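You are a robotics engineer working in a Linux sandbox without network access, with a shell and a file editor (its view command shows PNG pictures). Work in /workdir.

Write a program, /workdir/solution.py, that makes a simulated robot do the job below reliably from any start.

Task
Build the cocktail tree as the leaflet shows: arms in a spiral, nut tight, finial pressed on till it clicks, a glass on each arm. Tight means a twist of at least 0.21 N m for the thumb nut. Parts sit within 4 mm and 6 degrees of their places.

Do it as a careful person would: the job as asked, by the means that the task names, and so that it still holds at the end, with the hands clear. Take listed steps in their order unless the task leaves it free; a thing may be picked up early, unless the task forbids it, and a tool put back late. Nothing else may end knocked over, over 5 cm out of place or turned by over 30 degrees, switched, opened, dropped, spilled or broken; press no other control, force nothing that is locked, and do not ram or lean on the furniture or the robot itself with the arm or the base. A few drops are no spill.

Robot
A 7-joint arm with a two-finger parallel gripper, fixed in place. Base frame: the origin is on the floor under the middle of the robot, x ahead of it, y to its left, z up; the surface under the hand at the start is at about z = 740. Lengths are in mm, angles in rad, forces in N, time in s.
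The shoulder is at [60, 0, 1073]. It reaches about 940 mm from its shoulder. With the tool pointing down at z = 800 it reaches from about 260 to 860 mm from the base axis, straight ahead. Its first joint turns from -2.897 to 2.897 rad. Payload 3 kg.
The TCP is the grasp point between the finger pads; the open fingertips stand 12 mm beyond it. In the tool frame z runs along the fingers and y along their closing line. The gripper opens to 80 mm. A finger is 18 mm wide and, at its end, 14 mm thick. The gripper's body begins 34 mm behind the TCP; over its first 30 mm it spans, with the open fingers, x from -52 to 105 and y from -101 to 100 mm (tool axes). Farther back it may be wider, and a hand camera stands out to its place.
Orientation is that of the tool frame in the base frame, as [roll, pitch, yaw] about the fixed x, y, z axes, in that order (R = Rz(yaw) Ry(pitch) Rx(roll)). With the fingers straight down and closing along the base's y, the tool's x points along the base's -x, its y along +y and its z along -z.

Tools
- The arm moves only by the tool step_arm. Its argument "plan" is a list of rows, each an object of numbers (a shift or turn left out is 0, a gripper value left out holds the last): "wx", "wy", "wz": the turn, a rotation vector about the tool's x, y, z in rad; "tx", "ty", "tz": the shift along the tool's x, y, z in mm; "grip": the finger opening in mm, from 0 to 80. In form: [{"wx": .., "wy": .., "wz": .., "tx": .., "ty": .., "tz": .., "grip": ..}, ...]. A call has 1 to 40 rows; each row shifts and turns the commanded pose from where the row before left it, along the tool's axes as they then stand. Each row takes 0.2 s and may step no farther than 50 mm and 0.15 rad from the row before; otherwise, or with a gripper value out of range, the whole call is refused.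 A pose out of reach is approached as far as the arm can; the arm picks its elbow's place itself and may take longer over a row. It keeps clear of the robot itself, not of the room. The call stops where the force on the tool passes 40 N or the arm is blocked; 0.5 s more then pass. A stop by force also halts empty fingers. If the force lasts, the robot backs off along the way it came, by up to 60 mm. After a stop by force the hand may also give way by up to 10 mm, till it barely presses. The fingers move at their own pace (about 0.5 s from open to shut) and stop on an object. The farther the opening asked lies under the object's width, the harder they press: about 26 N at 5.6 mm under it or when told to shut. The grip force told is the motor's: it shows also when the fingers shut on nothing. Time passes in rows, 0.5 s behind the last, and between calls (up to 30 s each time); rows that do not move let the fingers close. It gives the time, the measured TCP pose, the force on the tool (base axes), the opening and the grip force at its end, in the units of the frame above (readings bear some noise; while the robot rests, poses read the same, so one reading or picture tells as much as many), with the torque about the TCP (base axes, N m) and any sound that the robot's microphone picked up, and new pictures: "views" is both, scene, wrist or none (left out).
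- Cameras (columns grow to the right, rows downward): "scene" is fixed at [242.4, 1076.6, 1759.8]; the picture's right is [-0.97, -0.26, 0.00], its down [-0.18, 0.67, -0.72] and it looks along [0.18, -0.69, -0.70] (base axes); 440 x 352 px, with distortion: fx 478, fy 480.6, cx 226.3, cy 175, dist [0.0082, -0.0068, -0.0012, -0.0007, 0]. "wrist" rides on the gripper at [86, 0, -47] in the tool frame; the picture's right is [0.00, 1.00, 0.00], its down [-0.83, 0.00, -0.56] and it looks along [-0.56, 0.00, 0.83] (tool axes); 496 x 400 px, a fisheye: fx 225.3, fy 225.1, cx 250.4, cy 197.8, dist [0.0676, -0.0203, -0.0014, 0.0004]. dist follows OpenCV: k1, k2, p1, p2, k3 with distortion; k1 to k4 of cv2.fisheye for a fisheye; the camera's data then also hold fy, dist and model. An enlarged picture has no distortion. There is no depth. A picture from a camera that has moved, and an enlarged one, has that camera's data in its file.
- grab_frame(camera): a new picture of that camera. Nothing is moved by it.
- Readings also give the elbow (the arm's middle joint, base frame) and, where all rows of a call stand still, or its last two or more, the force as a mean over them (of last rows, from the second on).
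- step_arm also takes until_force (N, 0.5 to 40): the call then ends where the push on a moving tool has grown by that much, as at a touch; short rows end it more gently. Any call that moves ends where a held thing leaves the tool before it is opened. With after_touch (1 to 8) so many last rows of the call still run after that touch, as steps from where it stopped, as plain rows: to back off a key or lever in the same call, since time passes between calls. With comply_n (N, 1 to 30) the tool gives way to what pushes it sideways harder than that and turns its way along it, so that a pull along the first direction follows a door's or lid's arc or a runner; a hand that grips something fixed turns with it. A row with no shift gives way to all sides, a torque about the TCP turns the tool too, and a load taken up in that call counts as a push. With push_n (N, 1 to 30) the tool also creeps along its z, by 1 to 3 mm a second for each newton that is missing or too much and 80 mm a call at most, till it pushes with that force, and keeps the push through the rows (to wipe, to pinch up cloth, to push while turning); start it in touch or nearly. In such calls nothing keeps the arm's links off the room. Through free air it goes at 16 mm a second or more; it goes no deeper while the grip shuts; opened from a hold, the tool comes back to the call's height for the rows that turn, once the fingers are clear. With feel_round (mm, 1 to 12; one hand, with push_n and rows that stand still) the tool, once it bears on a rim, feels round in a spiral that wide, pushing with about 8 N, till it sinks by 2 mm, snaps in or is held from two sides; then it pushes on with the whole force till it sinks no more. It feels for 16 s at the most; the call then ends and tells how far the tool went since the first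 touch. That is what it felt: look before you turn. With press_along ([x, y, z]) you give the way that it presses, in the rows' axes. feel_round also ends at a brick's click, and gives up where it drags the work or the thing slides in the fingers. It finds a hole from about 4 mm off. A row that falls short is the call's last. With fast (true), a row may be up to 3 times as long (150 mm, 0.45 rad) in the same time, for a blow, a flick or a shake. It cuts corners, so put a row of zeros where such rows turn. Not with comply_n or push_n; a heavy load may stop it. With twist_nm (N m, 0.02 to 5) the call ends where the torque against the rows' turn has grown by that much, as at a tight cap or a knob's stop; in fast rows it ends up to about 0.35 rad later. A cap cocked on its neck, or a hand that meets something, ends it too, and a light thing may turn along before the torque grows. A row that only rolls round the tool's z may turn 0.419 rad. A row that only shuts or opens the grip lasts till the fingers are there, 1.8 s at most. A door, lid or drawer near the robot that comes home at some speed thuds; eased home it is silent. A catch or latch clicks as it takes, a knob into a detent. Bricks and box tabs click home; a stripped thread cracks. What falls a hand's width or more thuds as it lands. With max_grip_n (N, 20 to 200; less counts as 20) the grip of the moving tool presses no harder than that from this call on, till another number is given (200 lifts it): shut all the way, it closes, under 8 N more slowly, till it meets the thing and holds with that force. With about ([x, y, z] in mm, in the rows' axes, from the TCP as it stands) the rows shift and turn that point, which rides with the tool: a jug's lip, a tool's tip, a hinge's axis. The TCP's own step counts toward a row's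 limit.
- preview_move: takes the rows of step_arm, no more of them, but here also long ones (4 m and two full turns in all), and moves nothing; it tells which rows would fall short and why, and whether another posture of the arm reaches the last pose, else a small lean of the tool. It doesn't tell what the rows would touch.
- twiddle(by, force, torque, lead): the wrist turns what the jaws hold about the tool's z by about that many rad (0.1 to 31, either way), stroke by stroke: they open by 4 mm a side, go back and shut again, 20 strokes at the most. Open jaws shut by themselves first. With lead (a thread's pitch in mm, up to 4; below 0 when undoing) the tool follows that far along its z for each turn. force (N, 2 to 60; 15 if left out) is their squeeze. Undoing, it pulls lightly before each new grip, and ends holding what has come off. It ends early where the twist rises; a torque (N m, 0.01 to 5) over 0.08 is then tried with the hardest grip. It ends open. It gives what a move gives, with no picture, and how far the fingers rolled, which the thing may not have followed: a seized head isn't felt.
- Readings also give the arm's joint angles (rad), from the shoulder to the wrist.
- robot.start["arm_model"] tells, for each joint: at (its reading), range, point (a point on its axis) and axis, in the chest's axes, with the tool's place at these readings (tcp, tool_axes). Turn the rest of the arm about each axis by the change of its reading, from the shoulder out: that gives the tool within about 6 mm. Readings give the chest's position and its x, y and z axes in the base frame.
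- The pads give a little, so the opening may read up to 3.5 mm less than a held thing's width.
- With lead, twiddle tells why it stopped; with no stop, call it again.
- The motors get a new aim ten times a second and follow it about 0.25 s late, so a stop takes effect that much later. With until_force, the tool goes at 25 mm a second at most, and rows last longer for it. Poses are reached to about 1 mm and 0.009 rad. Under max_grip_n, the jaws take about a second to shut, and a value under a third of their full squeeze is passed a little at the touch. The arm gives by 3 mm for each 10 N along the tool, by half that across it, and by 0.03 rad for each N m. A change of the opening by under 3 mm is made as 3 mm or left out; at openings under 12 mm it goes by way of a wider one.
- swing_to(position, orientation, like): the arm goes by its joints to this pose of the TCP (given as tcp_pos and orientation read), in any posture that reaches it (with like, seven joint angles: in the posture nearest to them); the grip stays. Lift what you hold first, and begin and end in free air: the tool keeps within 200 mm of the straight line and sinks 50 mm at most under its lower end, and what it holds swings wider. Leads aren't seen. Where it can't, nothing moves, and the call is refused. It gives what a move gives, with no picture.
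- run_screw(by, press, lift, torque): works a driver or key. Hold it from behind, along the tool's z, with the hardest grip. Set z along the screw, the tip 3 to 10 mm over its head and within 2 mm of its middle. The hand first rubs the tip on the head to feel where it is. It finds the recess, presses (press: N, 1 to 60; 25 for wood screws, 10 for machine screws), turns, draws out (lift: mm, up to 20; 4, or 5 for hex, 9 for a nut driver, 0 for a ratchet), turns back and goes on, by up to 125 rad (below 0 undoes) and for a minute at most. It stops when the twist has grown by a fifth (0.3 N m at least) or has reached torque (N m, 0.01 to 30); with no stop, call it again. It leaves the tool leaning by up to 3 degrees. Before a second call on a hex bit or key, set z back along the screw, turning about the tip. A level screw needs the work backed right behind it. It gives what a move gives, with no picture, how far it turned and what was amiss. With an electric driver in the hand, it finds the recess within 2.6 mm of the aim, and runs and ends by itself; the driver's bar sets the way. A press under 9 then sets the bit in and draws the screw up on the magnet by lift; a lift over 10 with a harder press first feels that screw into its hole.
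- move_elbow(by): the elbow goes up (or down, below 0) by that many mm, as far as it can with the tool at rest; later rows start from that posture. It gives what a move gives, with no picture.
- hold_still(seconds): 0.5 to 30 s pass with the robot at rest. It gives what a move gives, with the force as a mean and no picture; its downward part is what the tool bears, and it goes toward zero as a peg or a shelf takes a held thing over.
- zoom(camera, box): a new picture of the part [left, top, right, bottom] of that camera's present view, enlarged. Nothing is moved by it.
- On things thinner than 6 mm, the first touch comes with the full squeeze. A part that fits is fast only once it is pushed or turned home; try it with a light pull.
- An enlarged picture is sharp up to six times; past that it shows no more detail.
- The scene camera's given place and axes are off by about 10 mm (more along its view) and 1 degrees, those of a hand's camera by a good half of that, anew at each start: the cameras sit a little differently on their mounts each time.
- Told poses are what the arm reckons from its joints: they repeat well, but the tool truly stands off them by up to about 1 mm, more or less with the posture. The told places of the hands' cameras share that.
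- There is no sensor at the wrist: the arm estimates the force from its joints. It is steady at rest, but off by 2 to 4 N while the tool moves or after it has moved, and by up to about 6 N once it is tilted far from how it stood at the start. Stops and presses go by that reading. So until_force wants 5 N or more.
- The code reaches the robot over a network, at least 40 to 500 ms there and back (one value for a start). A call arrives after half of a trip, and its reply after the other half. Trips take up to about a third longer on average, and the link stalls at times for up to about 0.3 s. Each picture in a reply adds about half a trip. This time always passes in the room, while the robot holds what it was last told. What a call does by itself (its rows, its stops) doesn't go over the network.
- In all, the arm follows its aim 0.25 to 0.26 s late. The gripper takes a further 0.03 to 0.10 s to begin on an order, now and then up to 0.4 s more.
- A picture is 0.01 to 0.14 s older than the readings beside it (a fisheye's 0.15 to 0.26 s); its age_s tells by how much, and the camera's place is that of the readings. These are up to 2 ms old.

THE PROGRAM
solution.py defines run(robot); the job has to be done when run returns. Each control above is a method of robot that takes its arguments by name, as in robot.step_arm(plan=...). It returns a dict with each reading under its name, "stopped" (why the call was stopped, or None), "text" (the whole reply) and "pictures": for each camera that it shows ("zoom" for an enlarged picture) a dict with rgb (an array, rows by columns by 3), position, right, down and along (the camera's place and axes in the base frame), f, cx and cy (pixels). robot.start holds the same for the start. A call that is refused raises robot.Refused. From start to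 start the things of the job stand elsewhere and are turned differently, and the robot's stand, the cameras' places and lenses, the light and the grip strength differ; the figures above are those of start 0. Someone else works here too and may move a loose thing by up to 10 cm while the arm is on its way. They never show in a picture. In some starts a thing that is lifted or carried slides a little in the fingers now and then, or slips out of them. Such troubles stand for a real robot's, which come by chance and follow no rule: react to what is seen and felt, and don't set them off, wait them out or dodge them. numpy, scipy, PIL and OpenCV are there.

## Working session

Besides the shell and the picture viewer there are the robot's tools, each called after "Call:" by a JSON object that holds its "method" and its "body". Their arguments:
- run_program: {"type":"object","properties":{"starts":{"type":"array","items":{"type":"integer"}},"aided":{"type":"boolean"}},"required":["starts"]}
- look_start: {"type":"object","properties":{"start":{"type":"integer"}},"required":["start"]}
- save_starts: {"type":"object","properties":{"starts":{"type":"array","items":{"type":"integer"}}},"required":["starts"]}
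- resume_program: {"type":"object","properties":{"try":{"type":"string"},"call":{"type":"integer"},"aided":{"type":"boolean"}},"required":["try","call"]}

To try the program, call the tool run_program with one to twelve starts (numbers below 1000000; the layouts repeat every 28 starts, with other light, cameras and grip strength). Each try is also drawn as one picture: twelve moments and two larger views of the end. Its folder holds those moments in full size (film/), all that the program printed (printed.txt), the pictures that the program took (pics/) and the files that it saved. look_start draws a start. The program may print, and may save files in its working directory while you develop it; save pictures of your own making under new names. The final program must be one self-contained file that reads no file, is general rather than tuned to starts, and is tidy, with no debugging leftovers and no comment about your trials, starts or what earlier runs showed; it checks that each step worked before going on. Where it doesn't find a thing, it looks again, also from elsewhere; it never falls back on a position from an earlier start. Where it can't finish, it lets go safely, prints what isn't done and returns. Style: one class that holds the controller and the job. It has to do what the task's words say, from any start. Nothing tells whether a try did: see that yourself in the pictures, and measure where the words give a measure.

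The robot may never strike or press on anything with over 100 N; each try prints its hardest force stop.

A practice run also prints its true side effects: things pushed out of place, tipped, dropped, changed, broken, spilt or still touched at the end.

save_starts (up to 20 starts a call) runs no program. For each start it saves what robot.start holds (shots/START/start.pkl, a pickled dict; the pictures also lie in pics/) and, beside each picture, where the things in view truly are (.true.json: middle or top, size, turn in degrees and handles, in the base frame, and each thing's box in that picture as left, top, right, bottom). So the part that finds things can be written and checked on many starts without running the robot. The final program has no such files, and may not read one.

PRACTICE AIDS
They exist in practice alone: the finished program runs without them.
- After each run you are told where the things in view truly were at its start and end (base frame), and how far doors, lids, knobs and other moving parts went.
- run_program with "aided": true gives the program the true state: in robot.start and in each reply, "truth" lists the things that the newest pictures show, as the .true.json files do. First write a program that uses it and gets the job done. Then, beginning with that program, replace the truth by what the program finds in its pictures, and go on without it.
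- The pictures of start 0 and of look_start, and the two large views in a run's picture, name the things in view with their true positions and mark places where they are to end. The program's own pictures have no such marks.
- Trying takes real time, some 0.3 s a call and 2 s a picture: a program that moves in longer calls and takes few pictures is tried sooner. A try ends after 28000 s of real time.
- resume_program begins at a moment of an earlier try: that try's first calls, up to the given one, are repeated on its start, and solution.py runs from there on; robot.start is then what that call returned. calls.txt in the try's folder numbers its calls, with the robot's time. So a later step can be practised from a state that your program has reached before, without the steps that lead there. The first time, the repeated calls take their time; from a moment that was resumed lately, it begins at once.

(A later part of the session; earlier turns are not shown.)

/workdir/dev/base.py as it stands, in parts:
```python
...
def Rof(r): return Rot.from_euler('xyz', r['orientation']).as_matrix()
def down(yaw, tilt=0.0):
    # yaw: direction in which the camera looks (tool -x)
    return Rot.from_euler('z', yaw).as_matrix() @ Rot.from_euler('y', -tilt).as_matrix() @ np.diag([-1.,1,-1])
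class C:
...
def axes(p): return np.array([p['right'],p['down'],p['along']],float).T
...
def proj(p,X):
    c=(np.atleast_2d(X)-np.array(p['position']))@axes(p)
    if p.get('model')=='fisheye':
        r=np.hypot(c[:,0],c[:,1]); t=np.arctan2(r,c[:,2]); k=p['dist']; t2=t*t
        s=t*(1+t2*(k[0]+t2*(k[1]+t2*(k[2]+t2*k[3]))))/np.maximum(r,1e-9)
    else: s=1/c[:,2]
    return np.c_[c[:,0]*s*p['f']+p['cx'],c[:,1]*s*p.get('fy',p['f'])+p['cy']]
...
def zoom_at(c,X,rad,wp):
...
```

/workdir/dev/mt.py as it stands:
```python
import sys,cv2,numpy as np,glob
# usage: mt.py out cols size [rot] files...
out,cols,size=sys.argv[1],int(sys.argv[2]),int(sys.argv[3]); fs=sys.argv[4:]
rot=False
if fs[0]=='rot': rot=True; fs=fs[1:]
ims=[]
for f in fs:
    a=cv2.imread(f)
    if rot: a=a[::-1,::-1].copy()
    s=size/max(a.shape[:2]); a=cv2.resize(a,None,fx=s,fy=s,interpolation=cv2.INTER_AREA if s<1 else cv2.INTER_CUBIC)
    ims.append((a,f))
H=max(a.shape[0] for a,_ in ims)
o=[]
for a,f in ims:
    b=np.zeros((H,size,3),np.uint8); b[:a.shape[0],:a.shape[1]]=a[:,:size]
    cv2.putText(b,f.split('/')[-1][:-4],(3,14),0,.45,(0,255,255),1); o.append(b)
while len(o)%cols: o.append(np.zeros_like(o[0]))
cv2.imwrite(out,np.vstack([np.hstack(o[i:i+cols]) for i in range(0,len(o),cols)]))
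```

View /workdir/v/m12.png

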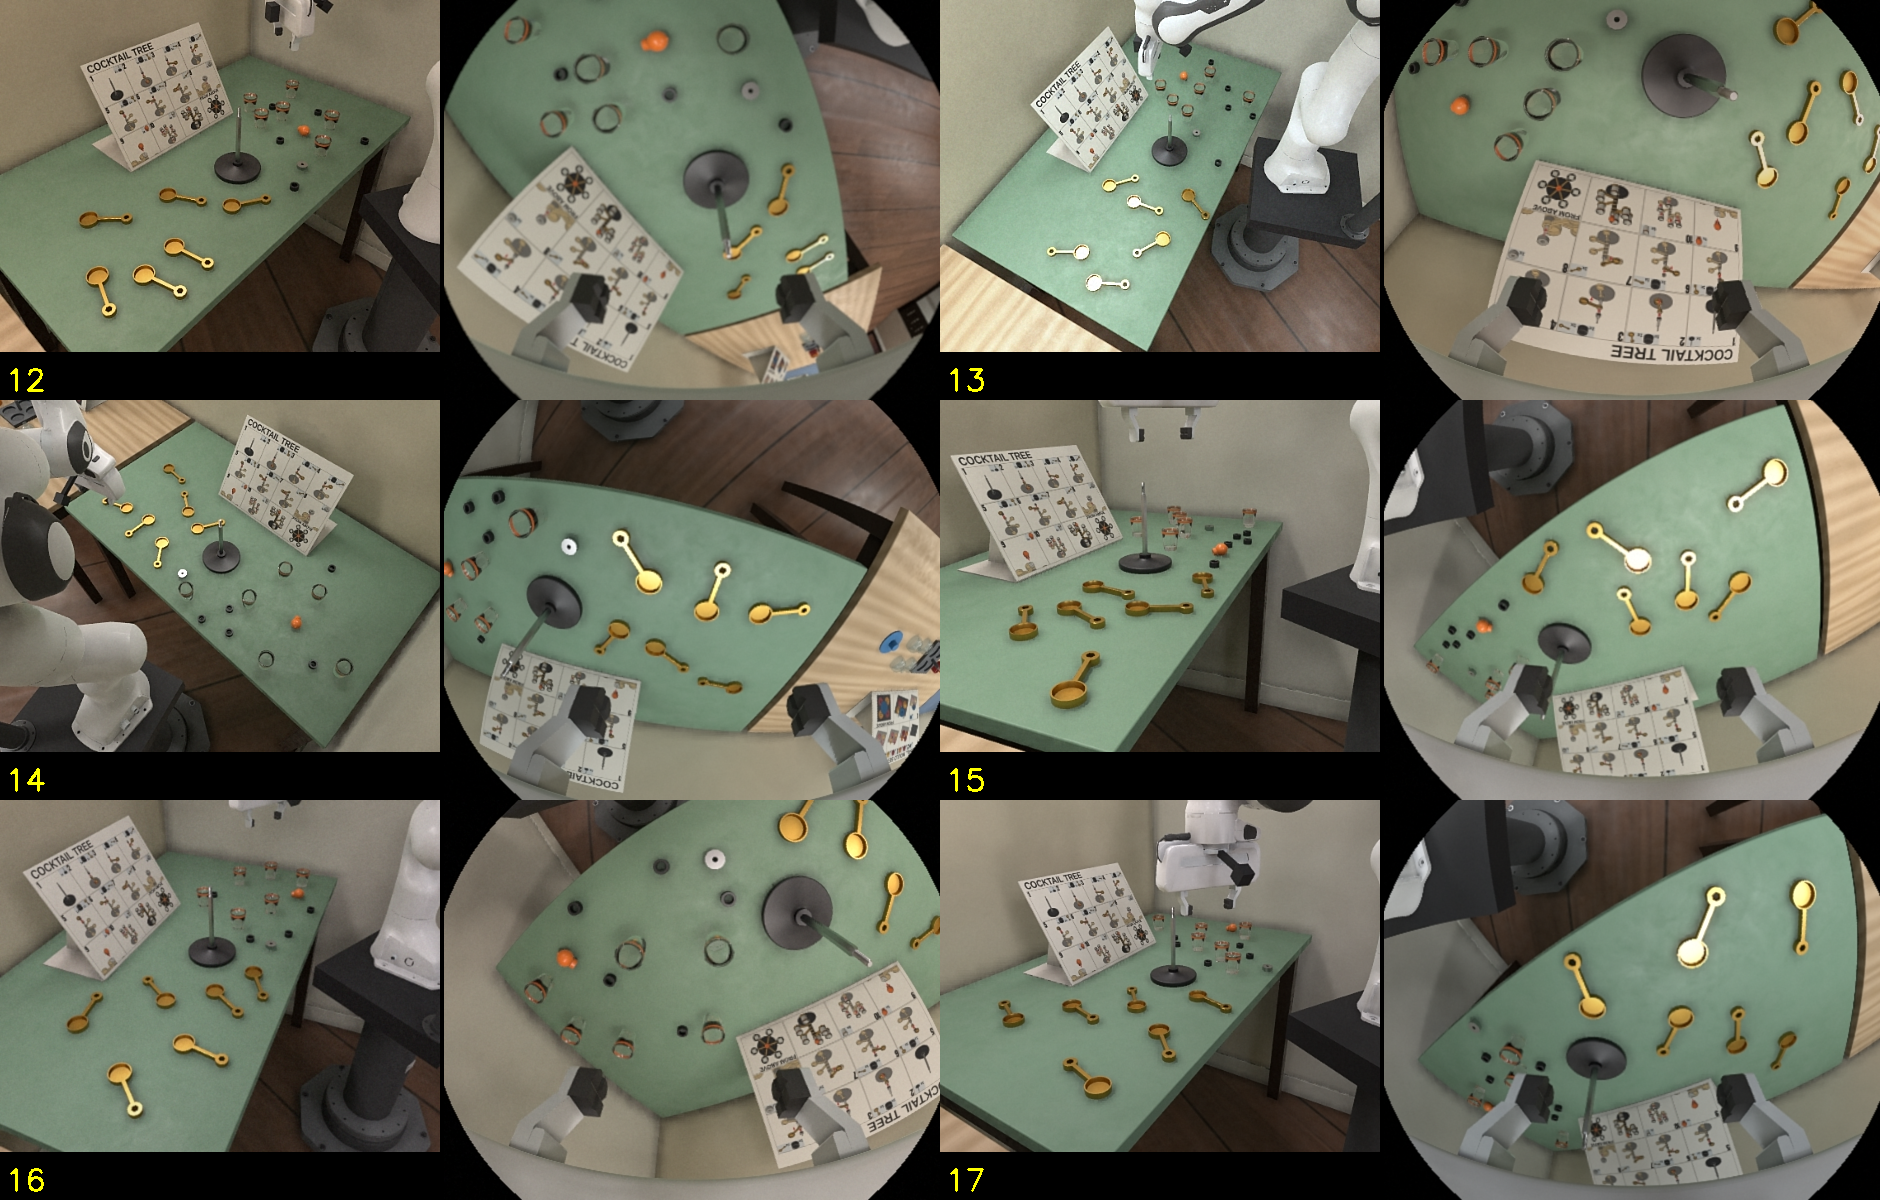

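```bash
cd /workdir; cat > dev/meas.py <<'E'
exec(open('dev/base.py').read())
import json,pickle,glob
def corr(p,x):
    q=dict(p); A=axes(p); q['position']=np.array(p['position'])+A@x[:3]; A=A@Rot.from_rotvec(x[3:6]).as_matrix()
    q['right'],q['down'],q['along']=A.T; return q
X0=np.array([3.345,.513,-8.17,-.003,.001,-.003])
def load(f,x=X0):
    p=corr(json.load(open(f+'.json')),x); p['rgb']=cv2.imread(f+'.png')[:,:,::-1].copy(); return p
def rect(p,O,u,v,half,n=600,grid=5):
    O,u,v=map(lambda a:np.array(a,float),(O,u,v))
    g=(np.arange(n)-(n-1)/2)*2*half/n
    U,V=np.meshgrid(g,-g); X=O+U[...,None]*u+V[...,None]*v
    uv=proj(p,X.reshape(-1,3)).reshape(n,n,2).astype(np.float32)
    im=cv2.remap(p['rgb'],uv[...,0],uv[...,1],cv2.INTER_CUBIC)
    ov=im.copy()
    for t in np.arange(-int(half/grid)*grid,half,grid):
        k=int(round((n-1)/2+t*n/2/half)); col=(255,0,0) if t==0 else (0,255,255)
        cv2.line(ov,(k,0),(k,n),col,1); cv2.line(ov,(0,k),(n,k),col,1)
    return cv2.addWeighted(im,.75,ov,.25,0)
def side(p,O,half,n=600,grid=5):
    d=np.array(O)-p['position']; u=np.array([d[1],-d[0],0]); u/=np.linalg.norm(u)
    return rect(p,O,u,[0,0,1],half,n,grid)
def save(f,ims,cols=3):
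    ims=list(ims)
    while len(ims)%cols: ims.append(np.zeros_like(ims[0]))
    cv2.imwrite(f,np.vstack([np.hstack(ims[i:i+cols]) for i in range(0,len(ims),cols)])[:,:,::-1])
E
cat > t.py <<'E'
exec(open('dev/meas.py').read())
D='runs/005_start0/pics/'
L=lambda k:load(D+k+'_zoom')
T=np.array([507.65,-25.05,936.97])
a=np.radians(52); u=np.array([np.cos(a),np.sin(a),0]); v=np.array([-u[1],u[0],0])
c=np.array([655,105,752.])
save('v/a.png',[side(L('019'),T-[0,0,18],20,grid=2),rect(L('015'),T-[0,0,32],[1,0,0],[0,1,0],10,grid=1),rect(L('022'),[T[0],T[1],748],[1,0,0],[0,1,0],75),
 rect(L('026'),c-49*u,u,v,20,grid=2),rect(L('026'),c+39.5*u,u,v,30,grid=2),rect(L('038'),[573,-313,754],[1,0,0],[0,1,0],15,grid=1)])
E
python3 t.py
```

```text
(no output)
```

View /workdir/v/a.png

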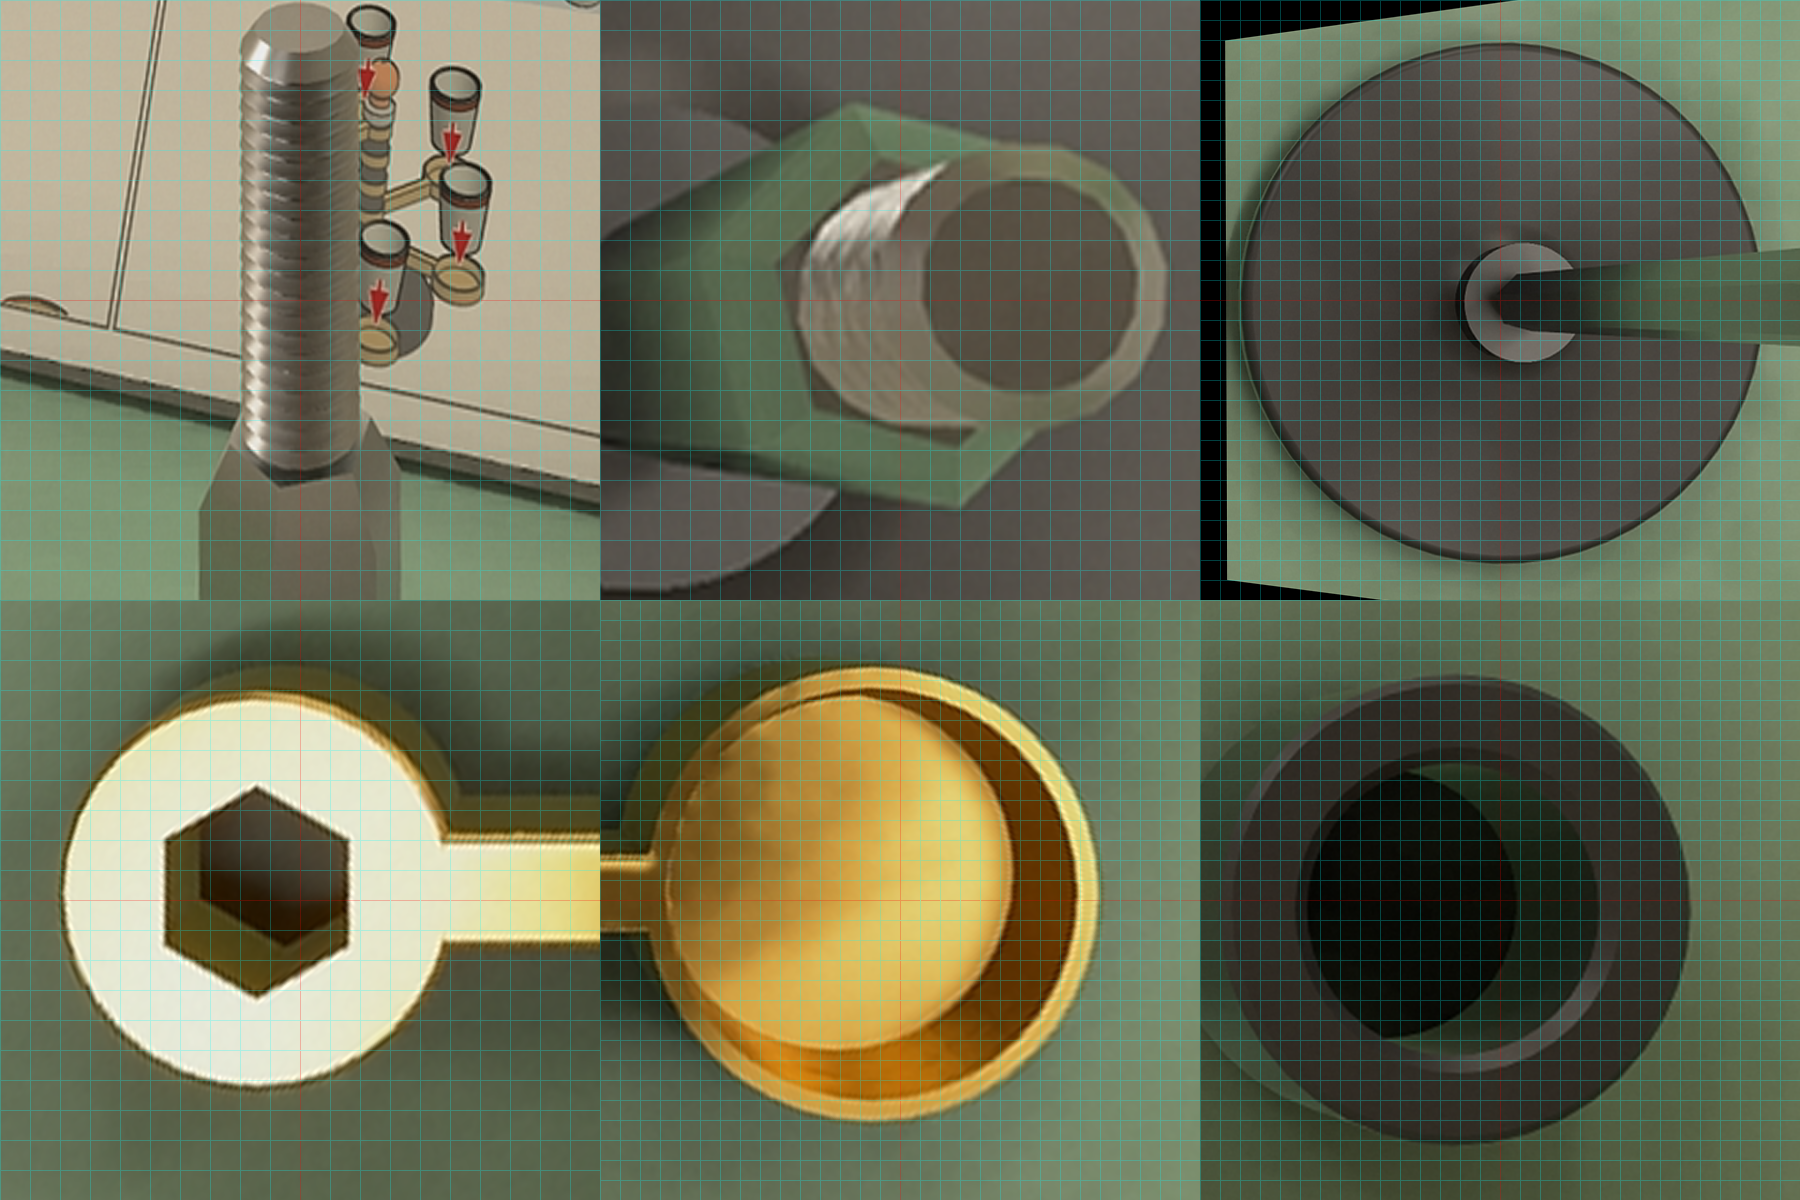

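```bash
cd /workdir; cat dev/base.py > solution.py; cat >> solution.py <<'E'
def run(robot):
    c=C(robot); wp=robot.start['pictures']['wrist']
    np.set_printoptions(suppress=True,precision=2)
    def cmd(p,R,step=45,extra=0,**kw):
        rows=c.rows(p,R,step)+[{'tx':0}]*extra
        r=robot.step_arm(plan=rows,**kw)
        c.p=np.array(p,float); c.R=R
        print(np.round(p,1),len(rows),'err',np.array(r['tcp_pos'])-p,Rot.from_matrix(Rof(r)@R.T).as_rotvec()*1000,r['ft_force'],r['moment'],r['time_s'])
        return r
    R=down(0.2)
    cmd([450,100,1000],R)
    for i in range(2): cmd([450,100,1000],R)
    cmd([451,100,1000],R); cmd([452,100,1000],R); cmd([452.3,100,1000],R); cmd([452.6,100,1000],R); cmd([452.3,100,1000],R); cmd([452,100,1000],R)
    cmd([452,100.5,1000],R); cmd([452,101,1000],R); cmd([452,100.5,1000],R); cmd([452,100,1000],R)
    for z in (980,960,940,900,860,820,860,900,1000): cmd([452,100,z],R,10)
    for y in (0.21,0.22,0.21,0.2,1,0.2): cmd([452,100,1000],down(y))
    cmd([600,300,900],down(0.2),extra=3)
    cmd([500,200,900],down(0.2),extra=3)
    cmd([600,300,900],down(0.2))
    cmd([500,200,900],down(0.2))
    r=robot.hold_still(seconds=2); print(r['text'])
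    sp=robot.start['pictures']['scene']
    for y in (0.25,1.82):
        cmd([450,300,1100],down(y,0))
        u=proj(sp,np.array([450,300,1190]))[0]
        robot.zoom(camera='scene',box=[int(u[0]-90),max(0,int(u[1]-70)),int(u[0]+90),int(u[1]+70)])
    cmd([450,300,1000],down(0.25,0))
    R=down(0.25)@Rot.from_rotvec([-0.75,0,0]).as_matrix()
    cmd([450,300,950],R)
    u=proj(sp,np.array([450,300,950])-R[:,2]*70)[0]
    robot.zoom(camera='scene',box=[int(u[0]-70),max(0,int(u[1]-60)),int(u[0]+70),int(u[1]+60)])
    r=robot.step_arm(plan=[{'grip':0}],views='wrist'); print(r['text'])
    print(robot.preview_move(plan=[{'tx':-600}]))
E
```

```text
(no output)
```

Call:
{"method": "run_program", "body": {"starts": [0]}}

```text
start 0: the program ran to its end; ended at 70 s after 42 calls; force stops 0; side effects: none; picture: runs/006_start0/film.png
truly, at the start (base frame, mm): tree arm middle [506.0, 488.0, 746.0], turned -107.0 degrees; banded shooter glass middle [408.0, -235.0, 768.0], turned 66.0 degrees; tree spacer middle [352.0, -143.0, 747.0], turned -42.0 degrees; tree arm middle [495.0, 315.0, 746.0], turned -116.0 degrees; banded shooter glass middle [647.0, -388.0, 768.0], turned -94.0 degrees; tree spacer middle [307.0, -76.0, 747.0], turned 42.0 degrees; tree arm middle [384.0, 93.0, 746.0], turned -125.0 degrees; banded shooter glass middle [384.0, -351.0, 768.0], turned 40.0 degrees; tree spacer middle [331.0, -35.0, 747.0], turned 144.0 degrees; tree arm middle [654.0, 409.0, 746.0], turned -37.0 degrees; banded shooter glass middle [539.0, -375.0, 768.0], turned 145.0 degrees; tree spacer middle [516.0, -447.0, 747.0], turned 134.0 degrees; tree arm middle [746.0, 257.0, 746.0], turned 17.0 degrees; banded shooter glass middle [643.0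, -538.0, 768.0], turned -81.0 degrees; tree spacer middle [573.0, -313.0, 747.0], turned 126.0 degrees; tree arm middle [655.0, 105.0, 746.0], turned 52.0 degrees
truly, at the end (base frame, mm): tree arm middle [506.0, 488.0, 746.0], turned -107.0 degrees; banded shooter glass middle [408.0, -235.0, 768.0], turned 66.0 degrees; tree spacer middle [352.0, -143.0, 747.0], turned -42.0 degrees; tree arm middle [495.0, 315.0, 746.0], turned -116.0 degrees; tree spacer middle [307.0, -76.0, 747.0], turned 42.0 degrees; tree arm middle [384.0, 93.0, 746.0], turned -125.0 degrees; banded shooter glass middle [384.0, -351.0, 768.0], turned 40.0 degrees; tree spacer middle [331.0, -35.0, 747.0], turned 144.0 degrees; tree arm middle [654.0, 409.0, 746.0], turned -37.0 degrees; tree arm middle [746.0, 257.0, 746.0], turned 17.0 degrees; banded shooter glass middle [643.0, -538.0, 768.0], turned -81.0 degrees; tree arm middle [655.0, 105.0, 746.0], turned 52.0 degrees; banded shooter glass middle [222.0, -368.0, 768.0], turned -107.0 degrees; thumb nut middle [437.0, -525.0, 747.0], turned 83.0 degrees; cocktail tree foot middle [508.0, -24.0, 840.0], turned -105.0 degrees
2] [-0.27, -0.03, -0.01] 33.5
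[ 452  100 1000] 1 err [-0.1 -0.3 -0.2] [3.51 0.79 0.59] [1.3, 2.2, -0.2] [-0.3, -0.02, -0.04] 34.7
[ 452  100 1000] 1 err [-0.1 -0.3 -0.2] [3.51 0.75 0.59] [1.3, 1.9, -0.4] [-0.33, -0.06, -0.01] 35.9
[ 452  100 1000] 1 err [-0.1 -0.3 -0.2] [3.52 0.72 2.59] [1.2, 2.3, -0.8] [-0.37, 0.01, 0.01] 37.1
[ 452  100 1000] 6 err [-0.3  0.1 -0.4] [-1.7  -0.8   5.59] [-1.1, 1.3, 0.0] [-0.08, -0.23, -0.04] 39.3
[ 452  100 1000] 6 err [-0.2  0.  -0.3] [-3.52 -0.71 -1.41] [-0.1, -0.1, 1.0] [-0.12, -0.15, 0.15] 41.5
[600 300 900] 9 err [-0.6  0.2 -0.5] [-1.56 -0.32  2.59] [-0.3, 0.1, 1.2] [-0.02, -0.24, 0.08] 44.3
[500 200 900] 7 err [ 0.  -0.2 -0.4] [-1.56 -0.32  2.59] [-0.3, 1.4, 0.1] [-0.36, -0.08, 0.01] 46.7
[600 300 900] 4 err [-0.1  0.4 -0.3] [-4.12  2.22  2.6 ] [0.5, 1.0, -1.7] [-0.19, -0.17, 0.14] 48.5
[500 200 900] 4 err [-0.3 -0.3 -0.5] [-1.16 -2.28  2.59] [0.5, 3.0, 0.4] [-0.41, -0.3, -0.08] 50.4
time_s: 53.4
tcp_pos: [499.8, 200.1, 899.5]
orientation: [-3.14, 0.0, -2.939]
ft_force: [0.4, 2.9, 0.6]
mean force: [0.41, 2.94, 0.61]
moment: [-0.39, -0.3, -0.07]
finger_gap: 80.1
grip_force: 0.0
joint angles: [0.347, 0.098, 0.079, 2.454, -0.017, 0.592, 0.239]
elbow: [164.0, 43.8, 1379.9]
chest position: [0.0, 0.1, 1073.1]
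chest axes: [[1.0, 0.0, 0.0], [0.0, 1.0, 0.0], [0.0, 0.0, 1.0]]
[ 450  300 1100] 6 err [-0.3 -0.1 -0.1] [-2.04  1.54 -0.41] [1.0, 1.0, -1.2] [-0.25, -0.14, 0.08] 55.6
[ 450  300 1100] 12 err [-0.4  0.2 -0.2] [-2.35  5.17  1.59] [0.8, 0.3, 0.3] [-0.01, -0.16, 0.11] 59.9
[ 450  300 1000] 12 err [-0.5  0.3  0. ] [ 0.57  0.15 -5.41] [0.2, 0.7, 0.6] [-0.04, -0.18, 0.19] 64.1
[450 300 950] 6 err [-1.1  0.2 -0.7] [0.57 0.15 1.59] [0.2, 0.5, 0.7] [-0.05, -0.41, 0.14] 66.3
time_s: 68.6
tcp_pos: [449.0, 300.0, 949.3]
orientation: [2.395, 0.0, -2.89]
ft_force: [-0.1, 0.6, 0.7]
mean force: [0.06, 0.65, 0.65]
moment: [-0.08, -0.43, 0.12]
finger_gap: 0.0
grip_force: 20.2
joint angles: [0.431, 0.019, 0.056, 2.456, 1.108, 0.829, -0.62]
elbow: [138.9, 41.1, 1386.8]
joints allow a turn about the tool's z of: [2.618, -2.967]
chest position: [0.0, 0.1, 1073.1]
chest axes: [[1.0, 0.0, 0.0], [0.0, 1.0, 0.0], [0.0, 0.0, 1.0]]
{'stopped': None, 'text': 'would fall short: row 1 (row 1: the arm is stretched; short by 247.0 mm and 0.0 rad; no clear posture reaches the last pose from here)', 'would fall short': 'row 1 (row 1: the arm is stretched; short by 247.0 mm and 0.0 rad; no clear posture reaches the last pose from here)', 'pictures': {}}
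```

```bash
cd /workdir; head -28 runs/006_start0/printed.txt; python3 dev/mt.py v/a.png 2 700 $(ls runs/006_start0/pics/*zoom.png) $(ls runs/006_start0/pics/*wrist.png | tail -1)
```

```text
[ 450  100 1000] 5 err [-0.7  0.2 -0.5] [ 1.96 -1.65 -2.41] [-1.5, 1.0, -0.2] [-0.21, -0.26, 0.13] 1.8
[ 450  100 1000] 1 err [-0.4 -0.7  0. ] [ 3.52  0.71 -2.41] [-1.3, 0.9, -0.9] [-0.2, -0.28, 0.1] 3.0
[ 450  100 1000] 1 err [-0.4 -0.7  0. ] [ 3.52  0.71 -2.41] [-1.1, 0.9, -0.7] [-0.2, -0.26, 0.11] 4.2
[ 451  100 1000] 1 err [-0.2 -0.3 -0.2] [ 3.52  0.71 -2.41] [-1.0, 0.9, -0.5] [-0.23, -0.31, -0.01] 5.4
[ 452  100 1000] 1 err [-0.5 -0.3 -0.1] [ 3.52  0.71 -2.41] [-0.8, 1.0, -0.5] [-0.2, -0.32, -0.02] 6.6
[ 452.3  100.  1000. ] 1 err [-0.8 -0.3 -0.1] [ 3.52  0.71 -2.41] [-0.9, 0.9, -0.4] [-0.21, -0.33, -0.03] 7.8
[ 452.6  100.  1000. ] 1 err [0.1 0.1 0. ] [ 3.52  0.71 -2.41] [-1.1, 1.3, -0.8] [-0.24, -0.37, 0.02] 9.0
[ 452.3  100.  1000. ] 1 err [0.4 0.1 0. ] [ 3.52  0.71 -2.41] [-1.2, 1.3, -0.7] [-0.24, -0.38, 0.03] 10.2
[ 452  100 1000] 1 err [-0.4 -0.1  0. ] [ 3.52  0.71 -2.41] [-0.5, 1.1, -1.1] [-0.22, -0.23, 0.01] 11.4
[ 452.   100.5 1000. ] 1 err [-0.4 -0.6  0. ] [ 3.52  0.71 -2.41] [-0.6, 1.0, -1.1] [-0.19, -0.22, 0.01] 12.6
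[ 452  101 1000] 1 err [-0.7  0.  -0.3] [ 3.52  0.71 -2.41] [-0.3, 0.8, -1.0] [-0.18, -0.17, -0.03] 13.8
[ 452.   100.5 1000. ] 1 err [-0.5 -0.7 -0.2] [ 3.52  0.71 -2.41] [-0.3, 1.1, -1.1] [-0.25, -0.17, 0.0] 15.0
[ 452  100 1000] 1 err [-0.5 -0.1 -0.2] [ 3.52  0.71 -2.41] [-0.3, 1.3, -1.0] [-0.3, -0.16, -0.01] 16.2
[452 100 980] 2 err [-0.4  0.  -0.3] [ 3.52  0.71 -2.41] [0.1, 2.6, 0.5] [-0.4, -0.11, 0.0] 17.6
[452 100 960] 2 err [-0.5  0.   0.2] [ 3.52  0.71 -2.41] [-1.6, 0.7, 0.4] [-0.21, -0.32, -0.09] 18.9
[452 100 940] 2 err [-0.3 -0.2 -0.3] [ 3.52  0.71 -2.41] [-0.3, 0.6, -0.3] [-0.33, -0.32, 0.09] 20.3
[452 100 900] 4 err [-0.6 -0.2 -0.1] [ 4.5   0.91 -2.41] [-1.0, 1.1, 0.1] [-0.27, -0.11, 0.02] 22.1
[452 100 860] 4 err [-0.5 -0.3  0.1] [ 5.48  1.1  -4.41] [-0.1, 2.0, -0.3] [-0.35, -0.12, 0.11] 23.9
[452 100 820] 4 err [-0.1 -0.5 -0.1] [ 5.48  1.1  -3.41] [0.3, 0.7, 1.6] [-0.24, -0.17, 0.06] 25.7
[452 100 860] 4 err [-0.5 -0.5 -0.3] [ 3.52  0.71 -3.41] [-2.4, 1.3, -0.1] [-0.32, -0.42, 0.02] 27.5
[452 100 900] 4 err [-0.5 -0.5  0.6] [ 3.92 -1.25 -3.4 ] [-0.6, 0.5, 0.4] [-0.17, -0.27, 0.15] 29.3
[ 452  100 1000] 10 err [-0.3 -0.3 -0.2] [ 3.52  0.71 -3.41] [1.5, 1.8, 0.0] [-0.3, -0.02, 0.04] 32.3
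[ 452  100 1000] 1 err [-0.1 -0.3 -0.2] [ 3.52  0.74 -4.41] [1.8, 1.5, -0.2] [-0.27, -0.03, -0.01] 33.5
[ 452  100 1000] 1 err [-0.1 -0.3 -0.2] [3.51 0.79 0.59] [1.3, 2.2, -0.2] [-0.3, -0.02, -0.04] 34.7
[ 452  100 1000] 1 err [-0.1 -0.3 -0.2] [3.51 0.75 0.59] [1.3, 1.9, -0.4] [-0.33, -0.06, -0.01] 35.9
[ 452  100 1000] 1 err [-0.1 -0.3 -0.2] [3.52 0.72 2.59] [1.2, 2.3, -0.8] [-0.37, 0.01, 0.01] 37.1
[ 452  100 1000] 6 err [-0.3  0.1 -0.4] [-1.7  -0.8   5.59] [-1.1, 1.3, 0.0] [-0.08, -0.23, -0.04] 39.3
[ 452  100 1000] 6 err [-0.2  0.  -0.3] [-3.52 -0.71 -1.41] [-0.1, -0.1, 1.0] [-0.12, -0.15, 0.15] 41.5
```

View /workdir/v/a.png

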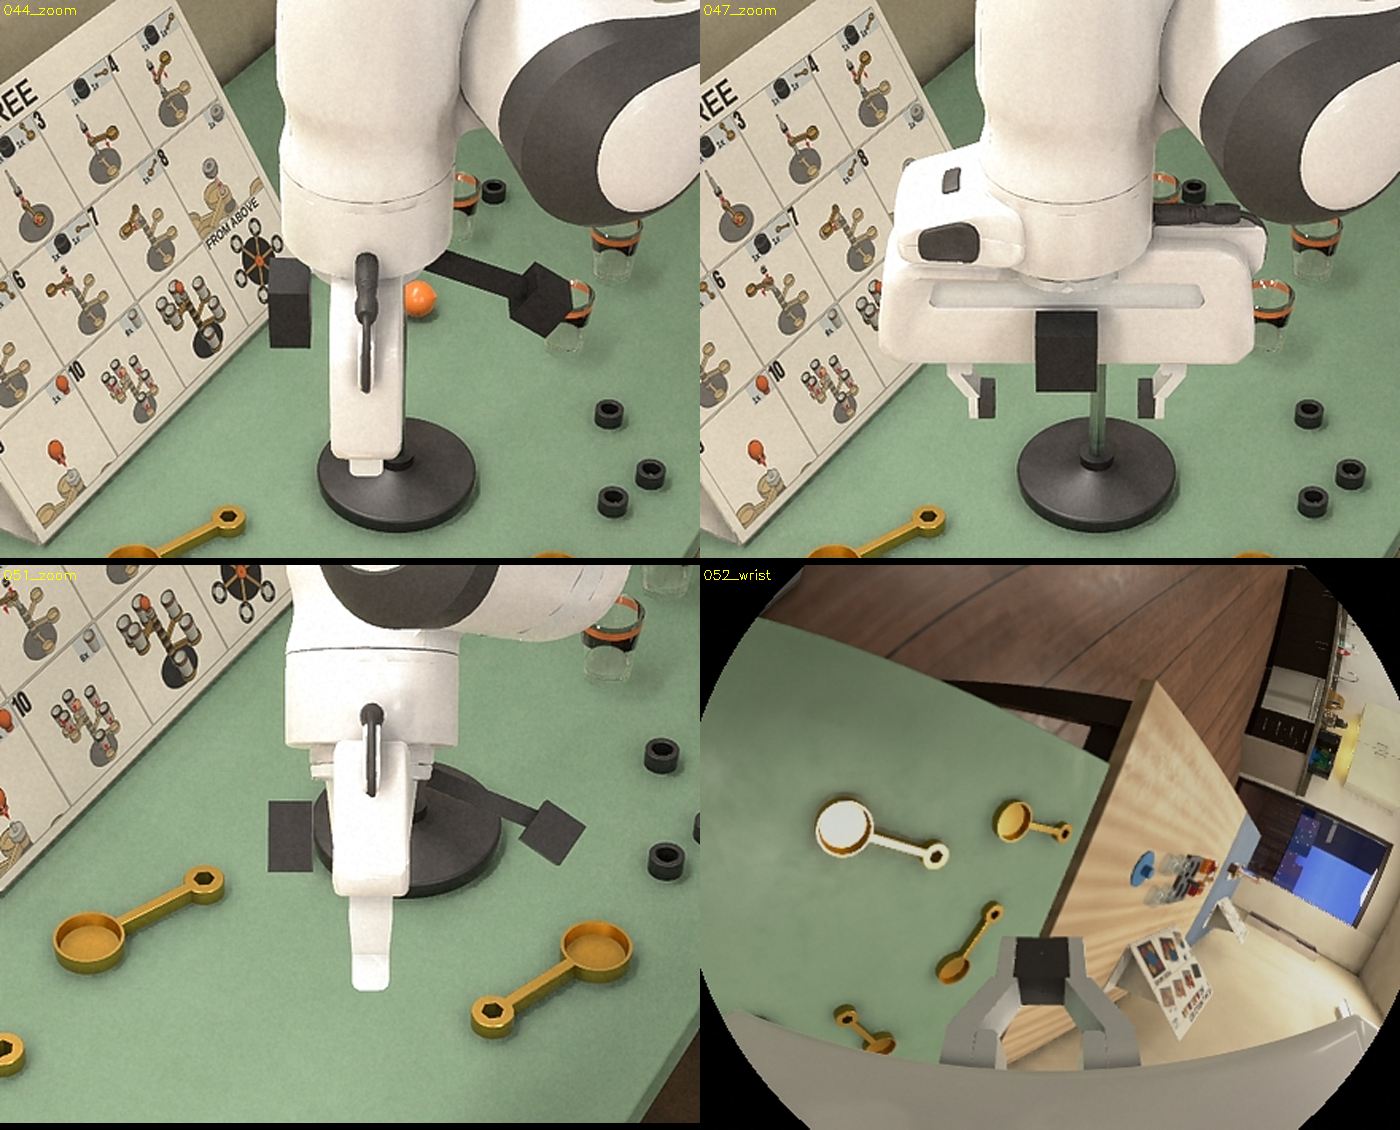

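```bash
cd /workdir; cat > dev/exp.py <<'E'
np.set_printoptions(suppress=True,precision=2,linewidth=200)
def U(a): return np.array([np.cos(a),np.sin(a),0.])
STD=('time_s','tcp_pos','orientation','ft_force','moment','finger_gap','grip_force','joint angles','elbow','chest','joints allow','mean force')
class E:
    def __init__(s,robot):
        s.robot=robot; s.r=robot.start; s.sync()
    def sync(s):
        s.p=np.array(s.r['tcp_pos']); s.R=Rof(s.r)
        y=s.R[:,1]; yaw=np.arctan2(-y[0],y[1]); q=s.r['joint angles']
        ref=getattr(s,'yaw',q[0]+q[2]-q[6])
        s.yaw=ref+(yaw-ref+np.pi)%(2*np.pi)-np.pi
        s.tilt=np.arctan2(s.R[:,2]@U(s.yaw),-s.R[2,2])
    def say(s,tag,r):
        s.r=r
        ex=[l for l in r['text'].split('\n') if not l.startswith(STD)]
        print(tag,r['time_s'],r['tcp_pos'],'F',r['ft_force'],'M',r['moment'],'gap',r['finger_gap'],r['grip_force'],r['stopped'] or '',ex or '')
        return r
    def go(s,p=None,yaw=None,tilt=None,step=45,grip=None,tag='go',**kw):
        p=s.p if p is None else np.array(p,float); yaw=s.yaw if yaw is None else yaw; tilt=s.tilt if tilt is None else tilt
        n=int(max(1,np.ceil(np.linalg.norm(p-s.p)/step),np.ceil(np.hypot(yaw-s.yaw,tilt-s.tilt)/.13)))
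        rows=[];p0,y0,t0=s.p,s.yaw,s.tilt
        for i in range(1,n+1):
            f=i/n; q=p0+(p-p0)*f; R=down(y0+(yaw-y0)*f,t0+(tilt-t0)*f)
            t=s.R.T@(q-s.p); w=Rot.from_matrix(s.R.T@R).as_rotvec()
            rows.append(dict(tx=t[0],ty=t[1],tz=t[2],wx=w[0],wy=w[1],wz=w[2])); s.p=q; s.R=R
        s.yaw,s.tilt=yaw,tilt
        if grip is not None: rows[0]['grip']=grip
        while rows:
            r=s.robot.step_arm(plan=rows[:40],**kw); rows=rows[40:]
            if r['stopped']: break
        s.say(tag,r)
        if r['stopped']: s.sync()
        return r
    def z(s,z,**kw): return s.go([s.p[0],s.p[1],z],**kw)
    def grip(s,g,**kw): return s.say('grip',s.robot.step_arm(plan=[{'grip':g}],**kw))
    def see(s,X,rad): return zoom_at(s,X,rad,WP)
    def scene(s,X,rad=40):
        u=proj(SP,np.array(X,float))[0]
        s.robot.zoom(camera='scene',box=[int(u[0]-rad),max(0,int(u[1]-rad)),int(u[0]+rad),int(u[1]+rad)])
WP=dict(f=225.3,fy=225.1,cx=250.4,cy=197.8,dist=[0.0676,-0.0203,-0.0014,0.0004],model='fisheye')
SP={"position": [242.4, 1076.6, 1759.8], "right": [-0.9665, -0.2567, 0.0], "down": [-0.1788, 0.673, -0.7177], "along": [0.1843, -0.6937, -0.6963], "f": 478.0, "cx": 226.3, "cy": 175.0}
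POLE=np.array([507.8,-24.7,0])
ARMS=[(384,93,-125),(495,315,-116),(506,488,-107),(655,105,52),(654,409,-37),(746,257,17)]
SPACERS=[(331,-35),(307,-76),(352,-143),(573,-313),(516,-447)]
def wrapto(a,lo): return lo+(a-lo)%(2*np.pi)
def pick_arm(e,i,tilt=.175,d=56):
    x,y,a=ARMS[i]; a=np.radians(a); hub=np.array([x,y,0])-49.5*U(a)
    g=hub+d*U(a); yaw=wrapto(a+np.pi,np.arctan2(y,x-60)-2.2)
    e.z(1020); e.go(g+[0,0,1020],yaw,tilt,grip=30); e.z(775); e.z(755,step=10); e.grip(0); e.z(1020)
def put_arm(e,k,z,d=56):
    yaw=wrapto(np.radians(15+60*k),-2.0)
    e.go(POLE-d*U(yaw)+[0,0,1020],yaw); e.z(960); e.z(z+9,step=5,until_force=12,tag='down')
def pick_spacer(e,i,yaw=0):
    x,y=SPACERS[i]
    e.z(1020); e.go([x,y,1020],yaw,0,grip=45); e.z(775); e.z(753.5,step=10); e.grip(0); e.z(1020)
def put_spacer(e,z=908):
    e.go(POLE+[0,0,1020],0,0); e.z(960); e.z(z,step=5,until_force=12,tag='down'); e.grip(45)
E
cat dev/base.py dev/exp.py > solution.py; cat >> solution.py <<'E'
def run(robot):
    e=E(robot)
    e.say('elbow',robot.move_elbow(by=100)); print(e.r['joint angles']); e.sync()
    pick_arm(e,0); e.see(e.p+e.R@[25,0,5],40)
    put_arm(e,0,760); e.scene([508,-24,850],60); robot.grab_frame(camera='wrist')
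    e.grip(25); e.z(1020)
    pick_spacer(e,0,-1.2);  e.see(e.p+e.R@[0,0,5],25)
    put_spacer(e); e.z(1020); e.scene([508,-24,820],45)
    pick_arm(e,1); put_arm(e,1,890); e.grip(25); e.z(1020); e.scene([508,-24,820],45)
E
```

```text
(no output)
```

Call:
{"method": "run_program", "body": {"starts": [0]}}

```text
start 0: the program ran to its end; ended at 82 s after 40 calls; force stops 0; side effects: none; picture: runs/007_start0/film.png
truly, at the start (base frame, mm): tree arm middle [506.0, 488.0, 746.0], turned -107.0 degrees; banded shooter glass middle [408.0, -235.0, 768.0], turned 66.0 degrees; tree spacer middle [352.0, -143.0, 747.0], turned -42.0 degrees; tree arm middle [495.0, 315.0, 746.0], turned -116.0 degrees; banded shooter glass middle [647.0, -388.0, 768.0], turned -94.0 degrees; tree spacer middle [307.0, -76.0, 747.0], turned 42.0 degrees; tree arm middle [384.0, 93.0, 746.0], turned -125.0 degrees; banded shooter glass middle [384.0, -351.0, 768.0], turned 40.0 degrees; tree spacer middle [331.0, -35.0, 747.0], turned 144.0 degrees; tree arm middle [654.0, 409.0, 746.0], turned -37.0 degrees; banded shooter glass middle [539.0, -375.0, 768.0], turned 145.0 degrees; tree spacer middle [516.0, -447.0, 747.0], turned 134.0 degrees; tree arm middle [746.0, 257.0, 746.0], turned 17.0 degrees; banded shooter glass middle [643.0, -538.0, 768.0], turned -81.0 degrees; tree spacer middle [573.0, -313.0, 747.0], turned 126.0 degrees; tree arm middle [655.0, 105.0, 746.0], turned 52.0 degrees
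truly, at the end (base frame, mm): tree arm middle [506.0, 488.0, 746.0], turned -107.0 degrees; banded shooter glass middle [408.0, -235.0, 768.0], turned 66.0 degrees; tree spacer middle [352.0, -143.0, 747.0], turned -42.0 degrees; tree arm middle [495.0, -73.0, 800.0], turned -105.0 degrees; banded shooter glass middle [647.0, -388.0, 768.0], turned -94.0 degrees; tree spacer middle [307.0, -76.0, 747.0], turned 42.0 degrees; tree arm middle [460.0, -38.0, 774.0], turned -165.0 degrees; banded shooter glass middle [384.0, -351.0, 768.0], turned 40.0 degrees; tree spacer middle [508.0, -25.0, 790.0], turned -134.0 degrees; tree arm middle [654.0, 409.0, 746.0], turned -37.0 degrees; banded shooter glass middle [539.0, -375.0, 768.0], turned 145.0 degrees; tree spacer middle [516.0, -447.0, 747.0], turned 134.0 degrees; tree arm middle [746.0, 257.0, 746.0], turned 17.0 degrees; banded shooter glass middle [643.0, -538.0, 768.0], turned -81.0 degrees; tree spacer middle [573.0, -313.0, 747.0], turned 126.0 degrees; tree arm middle [655.0, 105.0, 746.0], turned 52.0 degrees
9.3, 782.8] F [1.6, -0.7, -0.8] M [-0.07, -0.13, 0.13] gap 25.2 0.1  
go 31.9 [452.6, -39.0, 1020.1] F [1.4, 1.0, -1.0] M [-0.3, -0.19, -0.02] gap 25.2 0.2  
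go 33.1 [453.0, -38.9, 1019.8] F [1.9, 1.5, -0.6] M [-0.34, -0.16, 0.03] gap 25.2 0.1  
go 36.5 [330.3, -34.1, 1020.2] F [1.5, 0.0, -0.4] M [0.03, -0.08, 0.11] gap 45.4 0.1  
go 39.4 [329.2, -35.6, 775.2] F [-0.2, 1.6, -0.6] M [-0.2, -0.21, 0.13] gap 45.4 0.0  
go 41.0 [329.5, -35.0, 752.9] F [-0.9, -0.2, -1.6] M [-0.07, -0.27, 0.06] gap 45.4 0.1  
grip 43.0 [329.4, -34.9, 753.3] F [-1.1, -0.3, -1.3] M [-0.01, -0.28, 0.16] gap 22.4 26.3  
go 45.5 [330.7, -34.8, 1020.2] F [-1.3, 1.7, -1.7] M [-0.13, -0.42, -0.13] gap 22.4 25.8  
zoom [192, 239, 308, 345] 3.68 times; it has an f, cx and cy of its own
go 49.2 [507.9, -24.5, 1019.2] F [0.3, 0.9, -2.4] M [-0.22, -0.1, 0.04] gap 22.4 26.5  
go 50.6 [507.7, -24.4, 959.4] F [-1.1, 1.7, -0.3] M [-0.36, -0.34, -0.01] gap 22.4 26.2  
down 53.6 [506.8, -24.4, 920.8] F [-1.8, 0.8, -2.4] M [-0.24, -0.46, 0.04] gap 22.4 26.1 stopped in row 10: the force on the tool changed by as much as was asked; the commanded pose now lies on the row's line, as far along as the tool got ["stopped in row 10: the force on the tool changed by as much as was asked; the commanded pose now lies on the row's line, as far along as the tool got"]
grip 55.0 [506.8, -24.4, 920.8] F [-1.5, 1.2, -2.5] M [-0.19, -0.46, 0.05] gap 45.4 0.0  ['heard: thud']
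go 56.6 [507.1, -24.3, 1020.5] F [-2.1, 1.7, -1.0] M [-0.24, -0.46, 0.12] gap 45.4 0.1  
go 58.5 [507.1, -24.2, 1020.2] F [-1.9, 1.6, -0.4] M [-0.23, -0.4, 0.11] gap 45.4 0.1  
go 61.4 [492.0, 310.3, 1019.4] F [0.6, 2.0, -1.0] M [-0.32, -0.27, -0.08] gap 30.5 0.0  
go 64.0 [491.3, 308.7, 774.5] F [-0.2, 1.5, -0.1] M [-0.19, -0.21, 0.22] gap 30.5 0.1  
go 65.3 [492.2, 309.3, 754.8] F [0.1, 2.3, 0.3] M [-0.26, -0.35, -0.1] gap 30.5 0.1  
grip 66.7 [492.0, 309.2, 754.7] F [0.4, 2.3, 0.3] M [-0.26, -0.35, -0.09] gap 7.3 25.9  
go 69.0 [492.5, 308.9, 1019.7] F [0.1, 0.4, -2.0] M [-0.07, -0.27, -0.04] gap 7.3 26.2  
go 72.6 [494.0, -77.8, 1020.8] F [0.4, 0.0, -1.9] M [-0.09, -0.1, 0.04] gap 7.3 26.0  
go 74.8 [494.1, -79.2, 960.3] F [-1.4, 0.2, -1.3] M [-0.17, -0.37, -0.05] gap 7.3 25.9  
down 78.3 [493.7, -79.2, 899.4] F [-0.2, 0.3, 0.0] M [-0.07, -0.24, 0.21] gap 7.3 26.1  
grip 79.7 [493.7, -79.2, 899.6] F [-0.1, 0.4, 0.5] M [-0.09, -0.23, 0.19] gap 25.2 0.0  
go 81.3 [493.7, -78.9, 1020.9] F [1.0, 2.6, -1.2] M [-0.31, -0.11, 0.06] gap 25.2 0.1
```

```bash
cd /workdir; head -16 runs/007_start0/printed.txt | cut -c1-250; python3 dev/mt.py v/a.png 3 560 $(ls runs/007_start0/pics/*.png | tail -n +3)
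```

```text
elbow 1.1 [544.9, -65.7, 1051.6] F [-0.4, 0.3, 0.2] M [-0.04, -0.02, 0.02] gap 80.1 0.0  ['out of reach, approached as far as the arm can: row 1']
[0.113, -0.155, -0.241, 2.293, -0.044, 1.002, -0.099]
go 2.3 [544.9, -65.8, 1020.6] F [0.7, 1.1, 1.1] M [-0.35, -0.04, 0.06] gap 80.1 0.1  
go 5.0 [379.6, 87.8, 1020.5] F [-0.2, 1.3, -0.8] M [-0.13, -0.29, 0.03] gap 30.2 0.1  
go 7.8 [381.0, 88.0, 775.0] F [-0.7, 1.5, 0.1] M [-0.18, -0.35, 0.04] gap 30.2 0.0  
go 9.2 [380.6, 87.6, 755.2] F [-1.3, 1.9, 0.0] M [-0.15, -0.33, 0.12] gap 30.2 0.1  
grip 10.6 [380.6, 87.6, 755.4] F [-1.2, 1.9, -0.1] M [-0.13, -0.35, 0.09] gap 7.3 26.3  
go 13.7 [379.9, 87.4, 1020.7] F [0.3, 1.9, 0.0] M [-0.23, -0.18, 0.0] gap 7.3 26.0  
zoom [143, 144, 358, 354] 1.84 times; it has an f, cx and cy of its own
go 16.6 [454.0, -39.7, 1020.9] F [0.2, 1.6, -2.5] M [-0.31, -0.4, -0.05] gap 7.3 26.2  
go 18.1 [453.1, -39.2, 960.5] F [-0.1, 1.7, -1.0] M [-0.19, -0.29, 0.04] gap 7.3 25.7  
down 26.9 [453.5, -39.2, 783.1] F [4.7, 0.6, 0.8] M [-0.06, -0.18, 0.12] gap 7.3 26.1 stopped in row 39: the force on the tool changed by as much as was asked; the commanded pose now lies on the row's line, as far along as the tool got ["stopped in r
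grip 29.6 [451.8, -39.3, 782.8] F [1.6, -0.7, -0.8] M [-0.07, -0.13, 0.13] gap 25.2 0.1  
go 31.9 [452.6, -39.0, 1020.1] F [1.4, 1.0, -1.0] M [-0.3, -0.19, -0.02] gap 25.2 0.2  
go 33.1 [453.0, -38.9, 1019.8] F [1.9, 1.5, -0.6] M [-0.34, -0.16, 0.03] gap 25.2 0.1  
go 36.5 [330.3, -34.1, 1020.2] F [1.5, 0.0, -0.4] M [0.03, -0.08, 0.11] gap 45.4 0.1  
```

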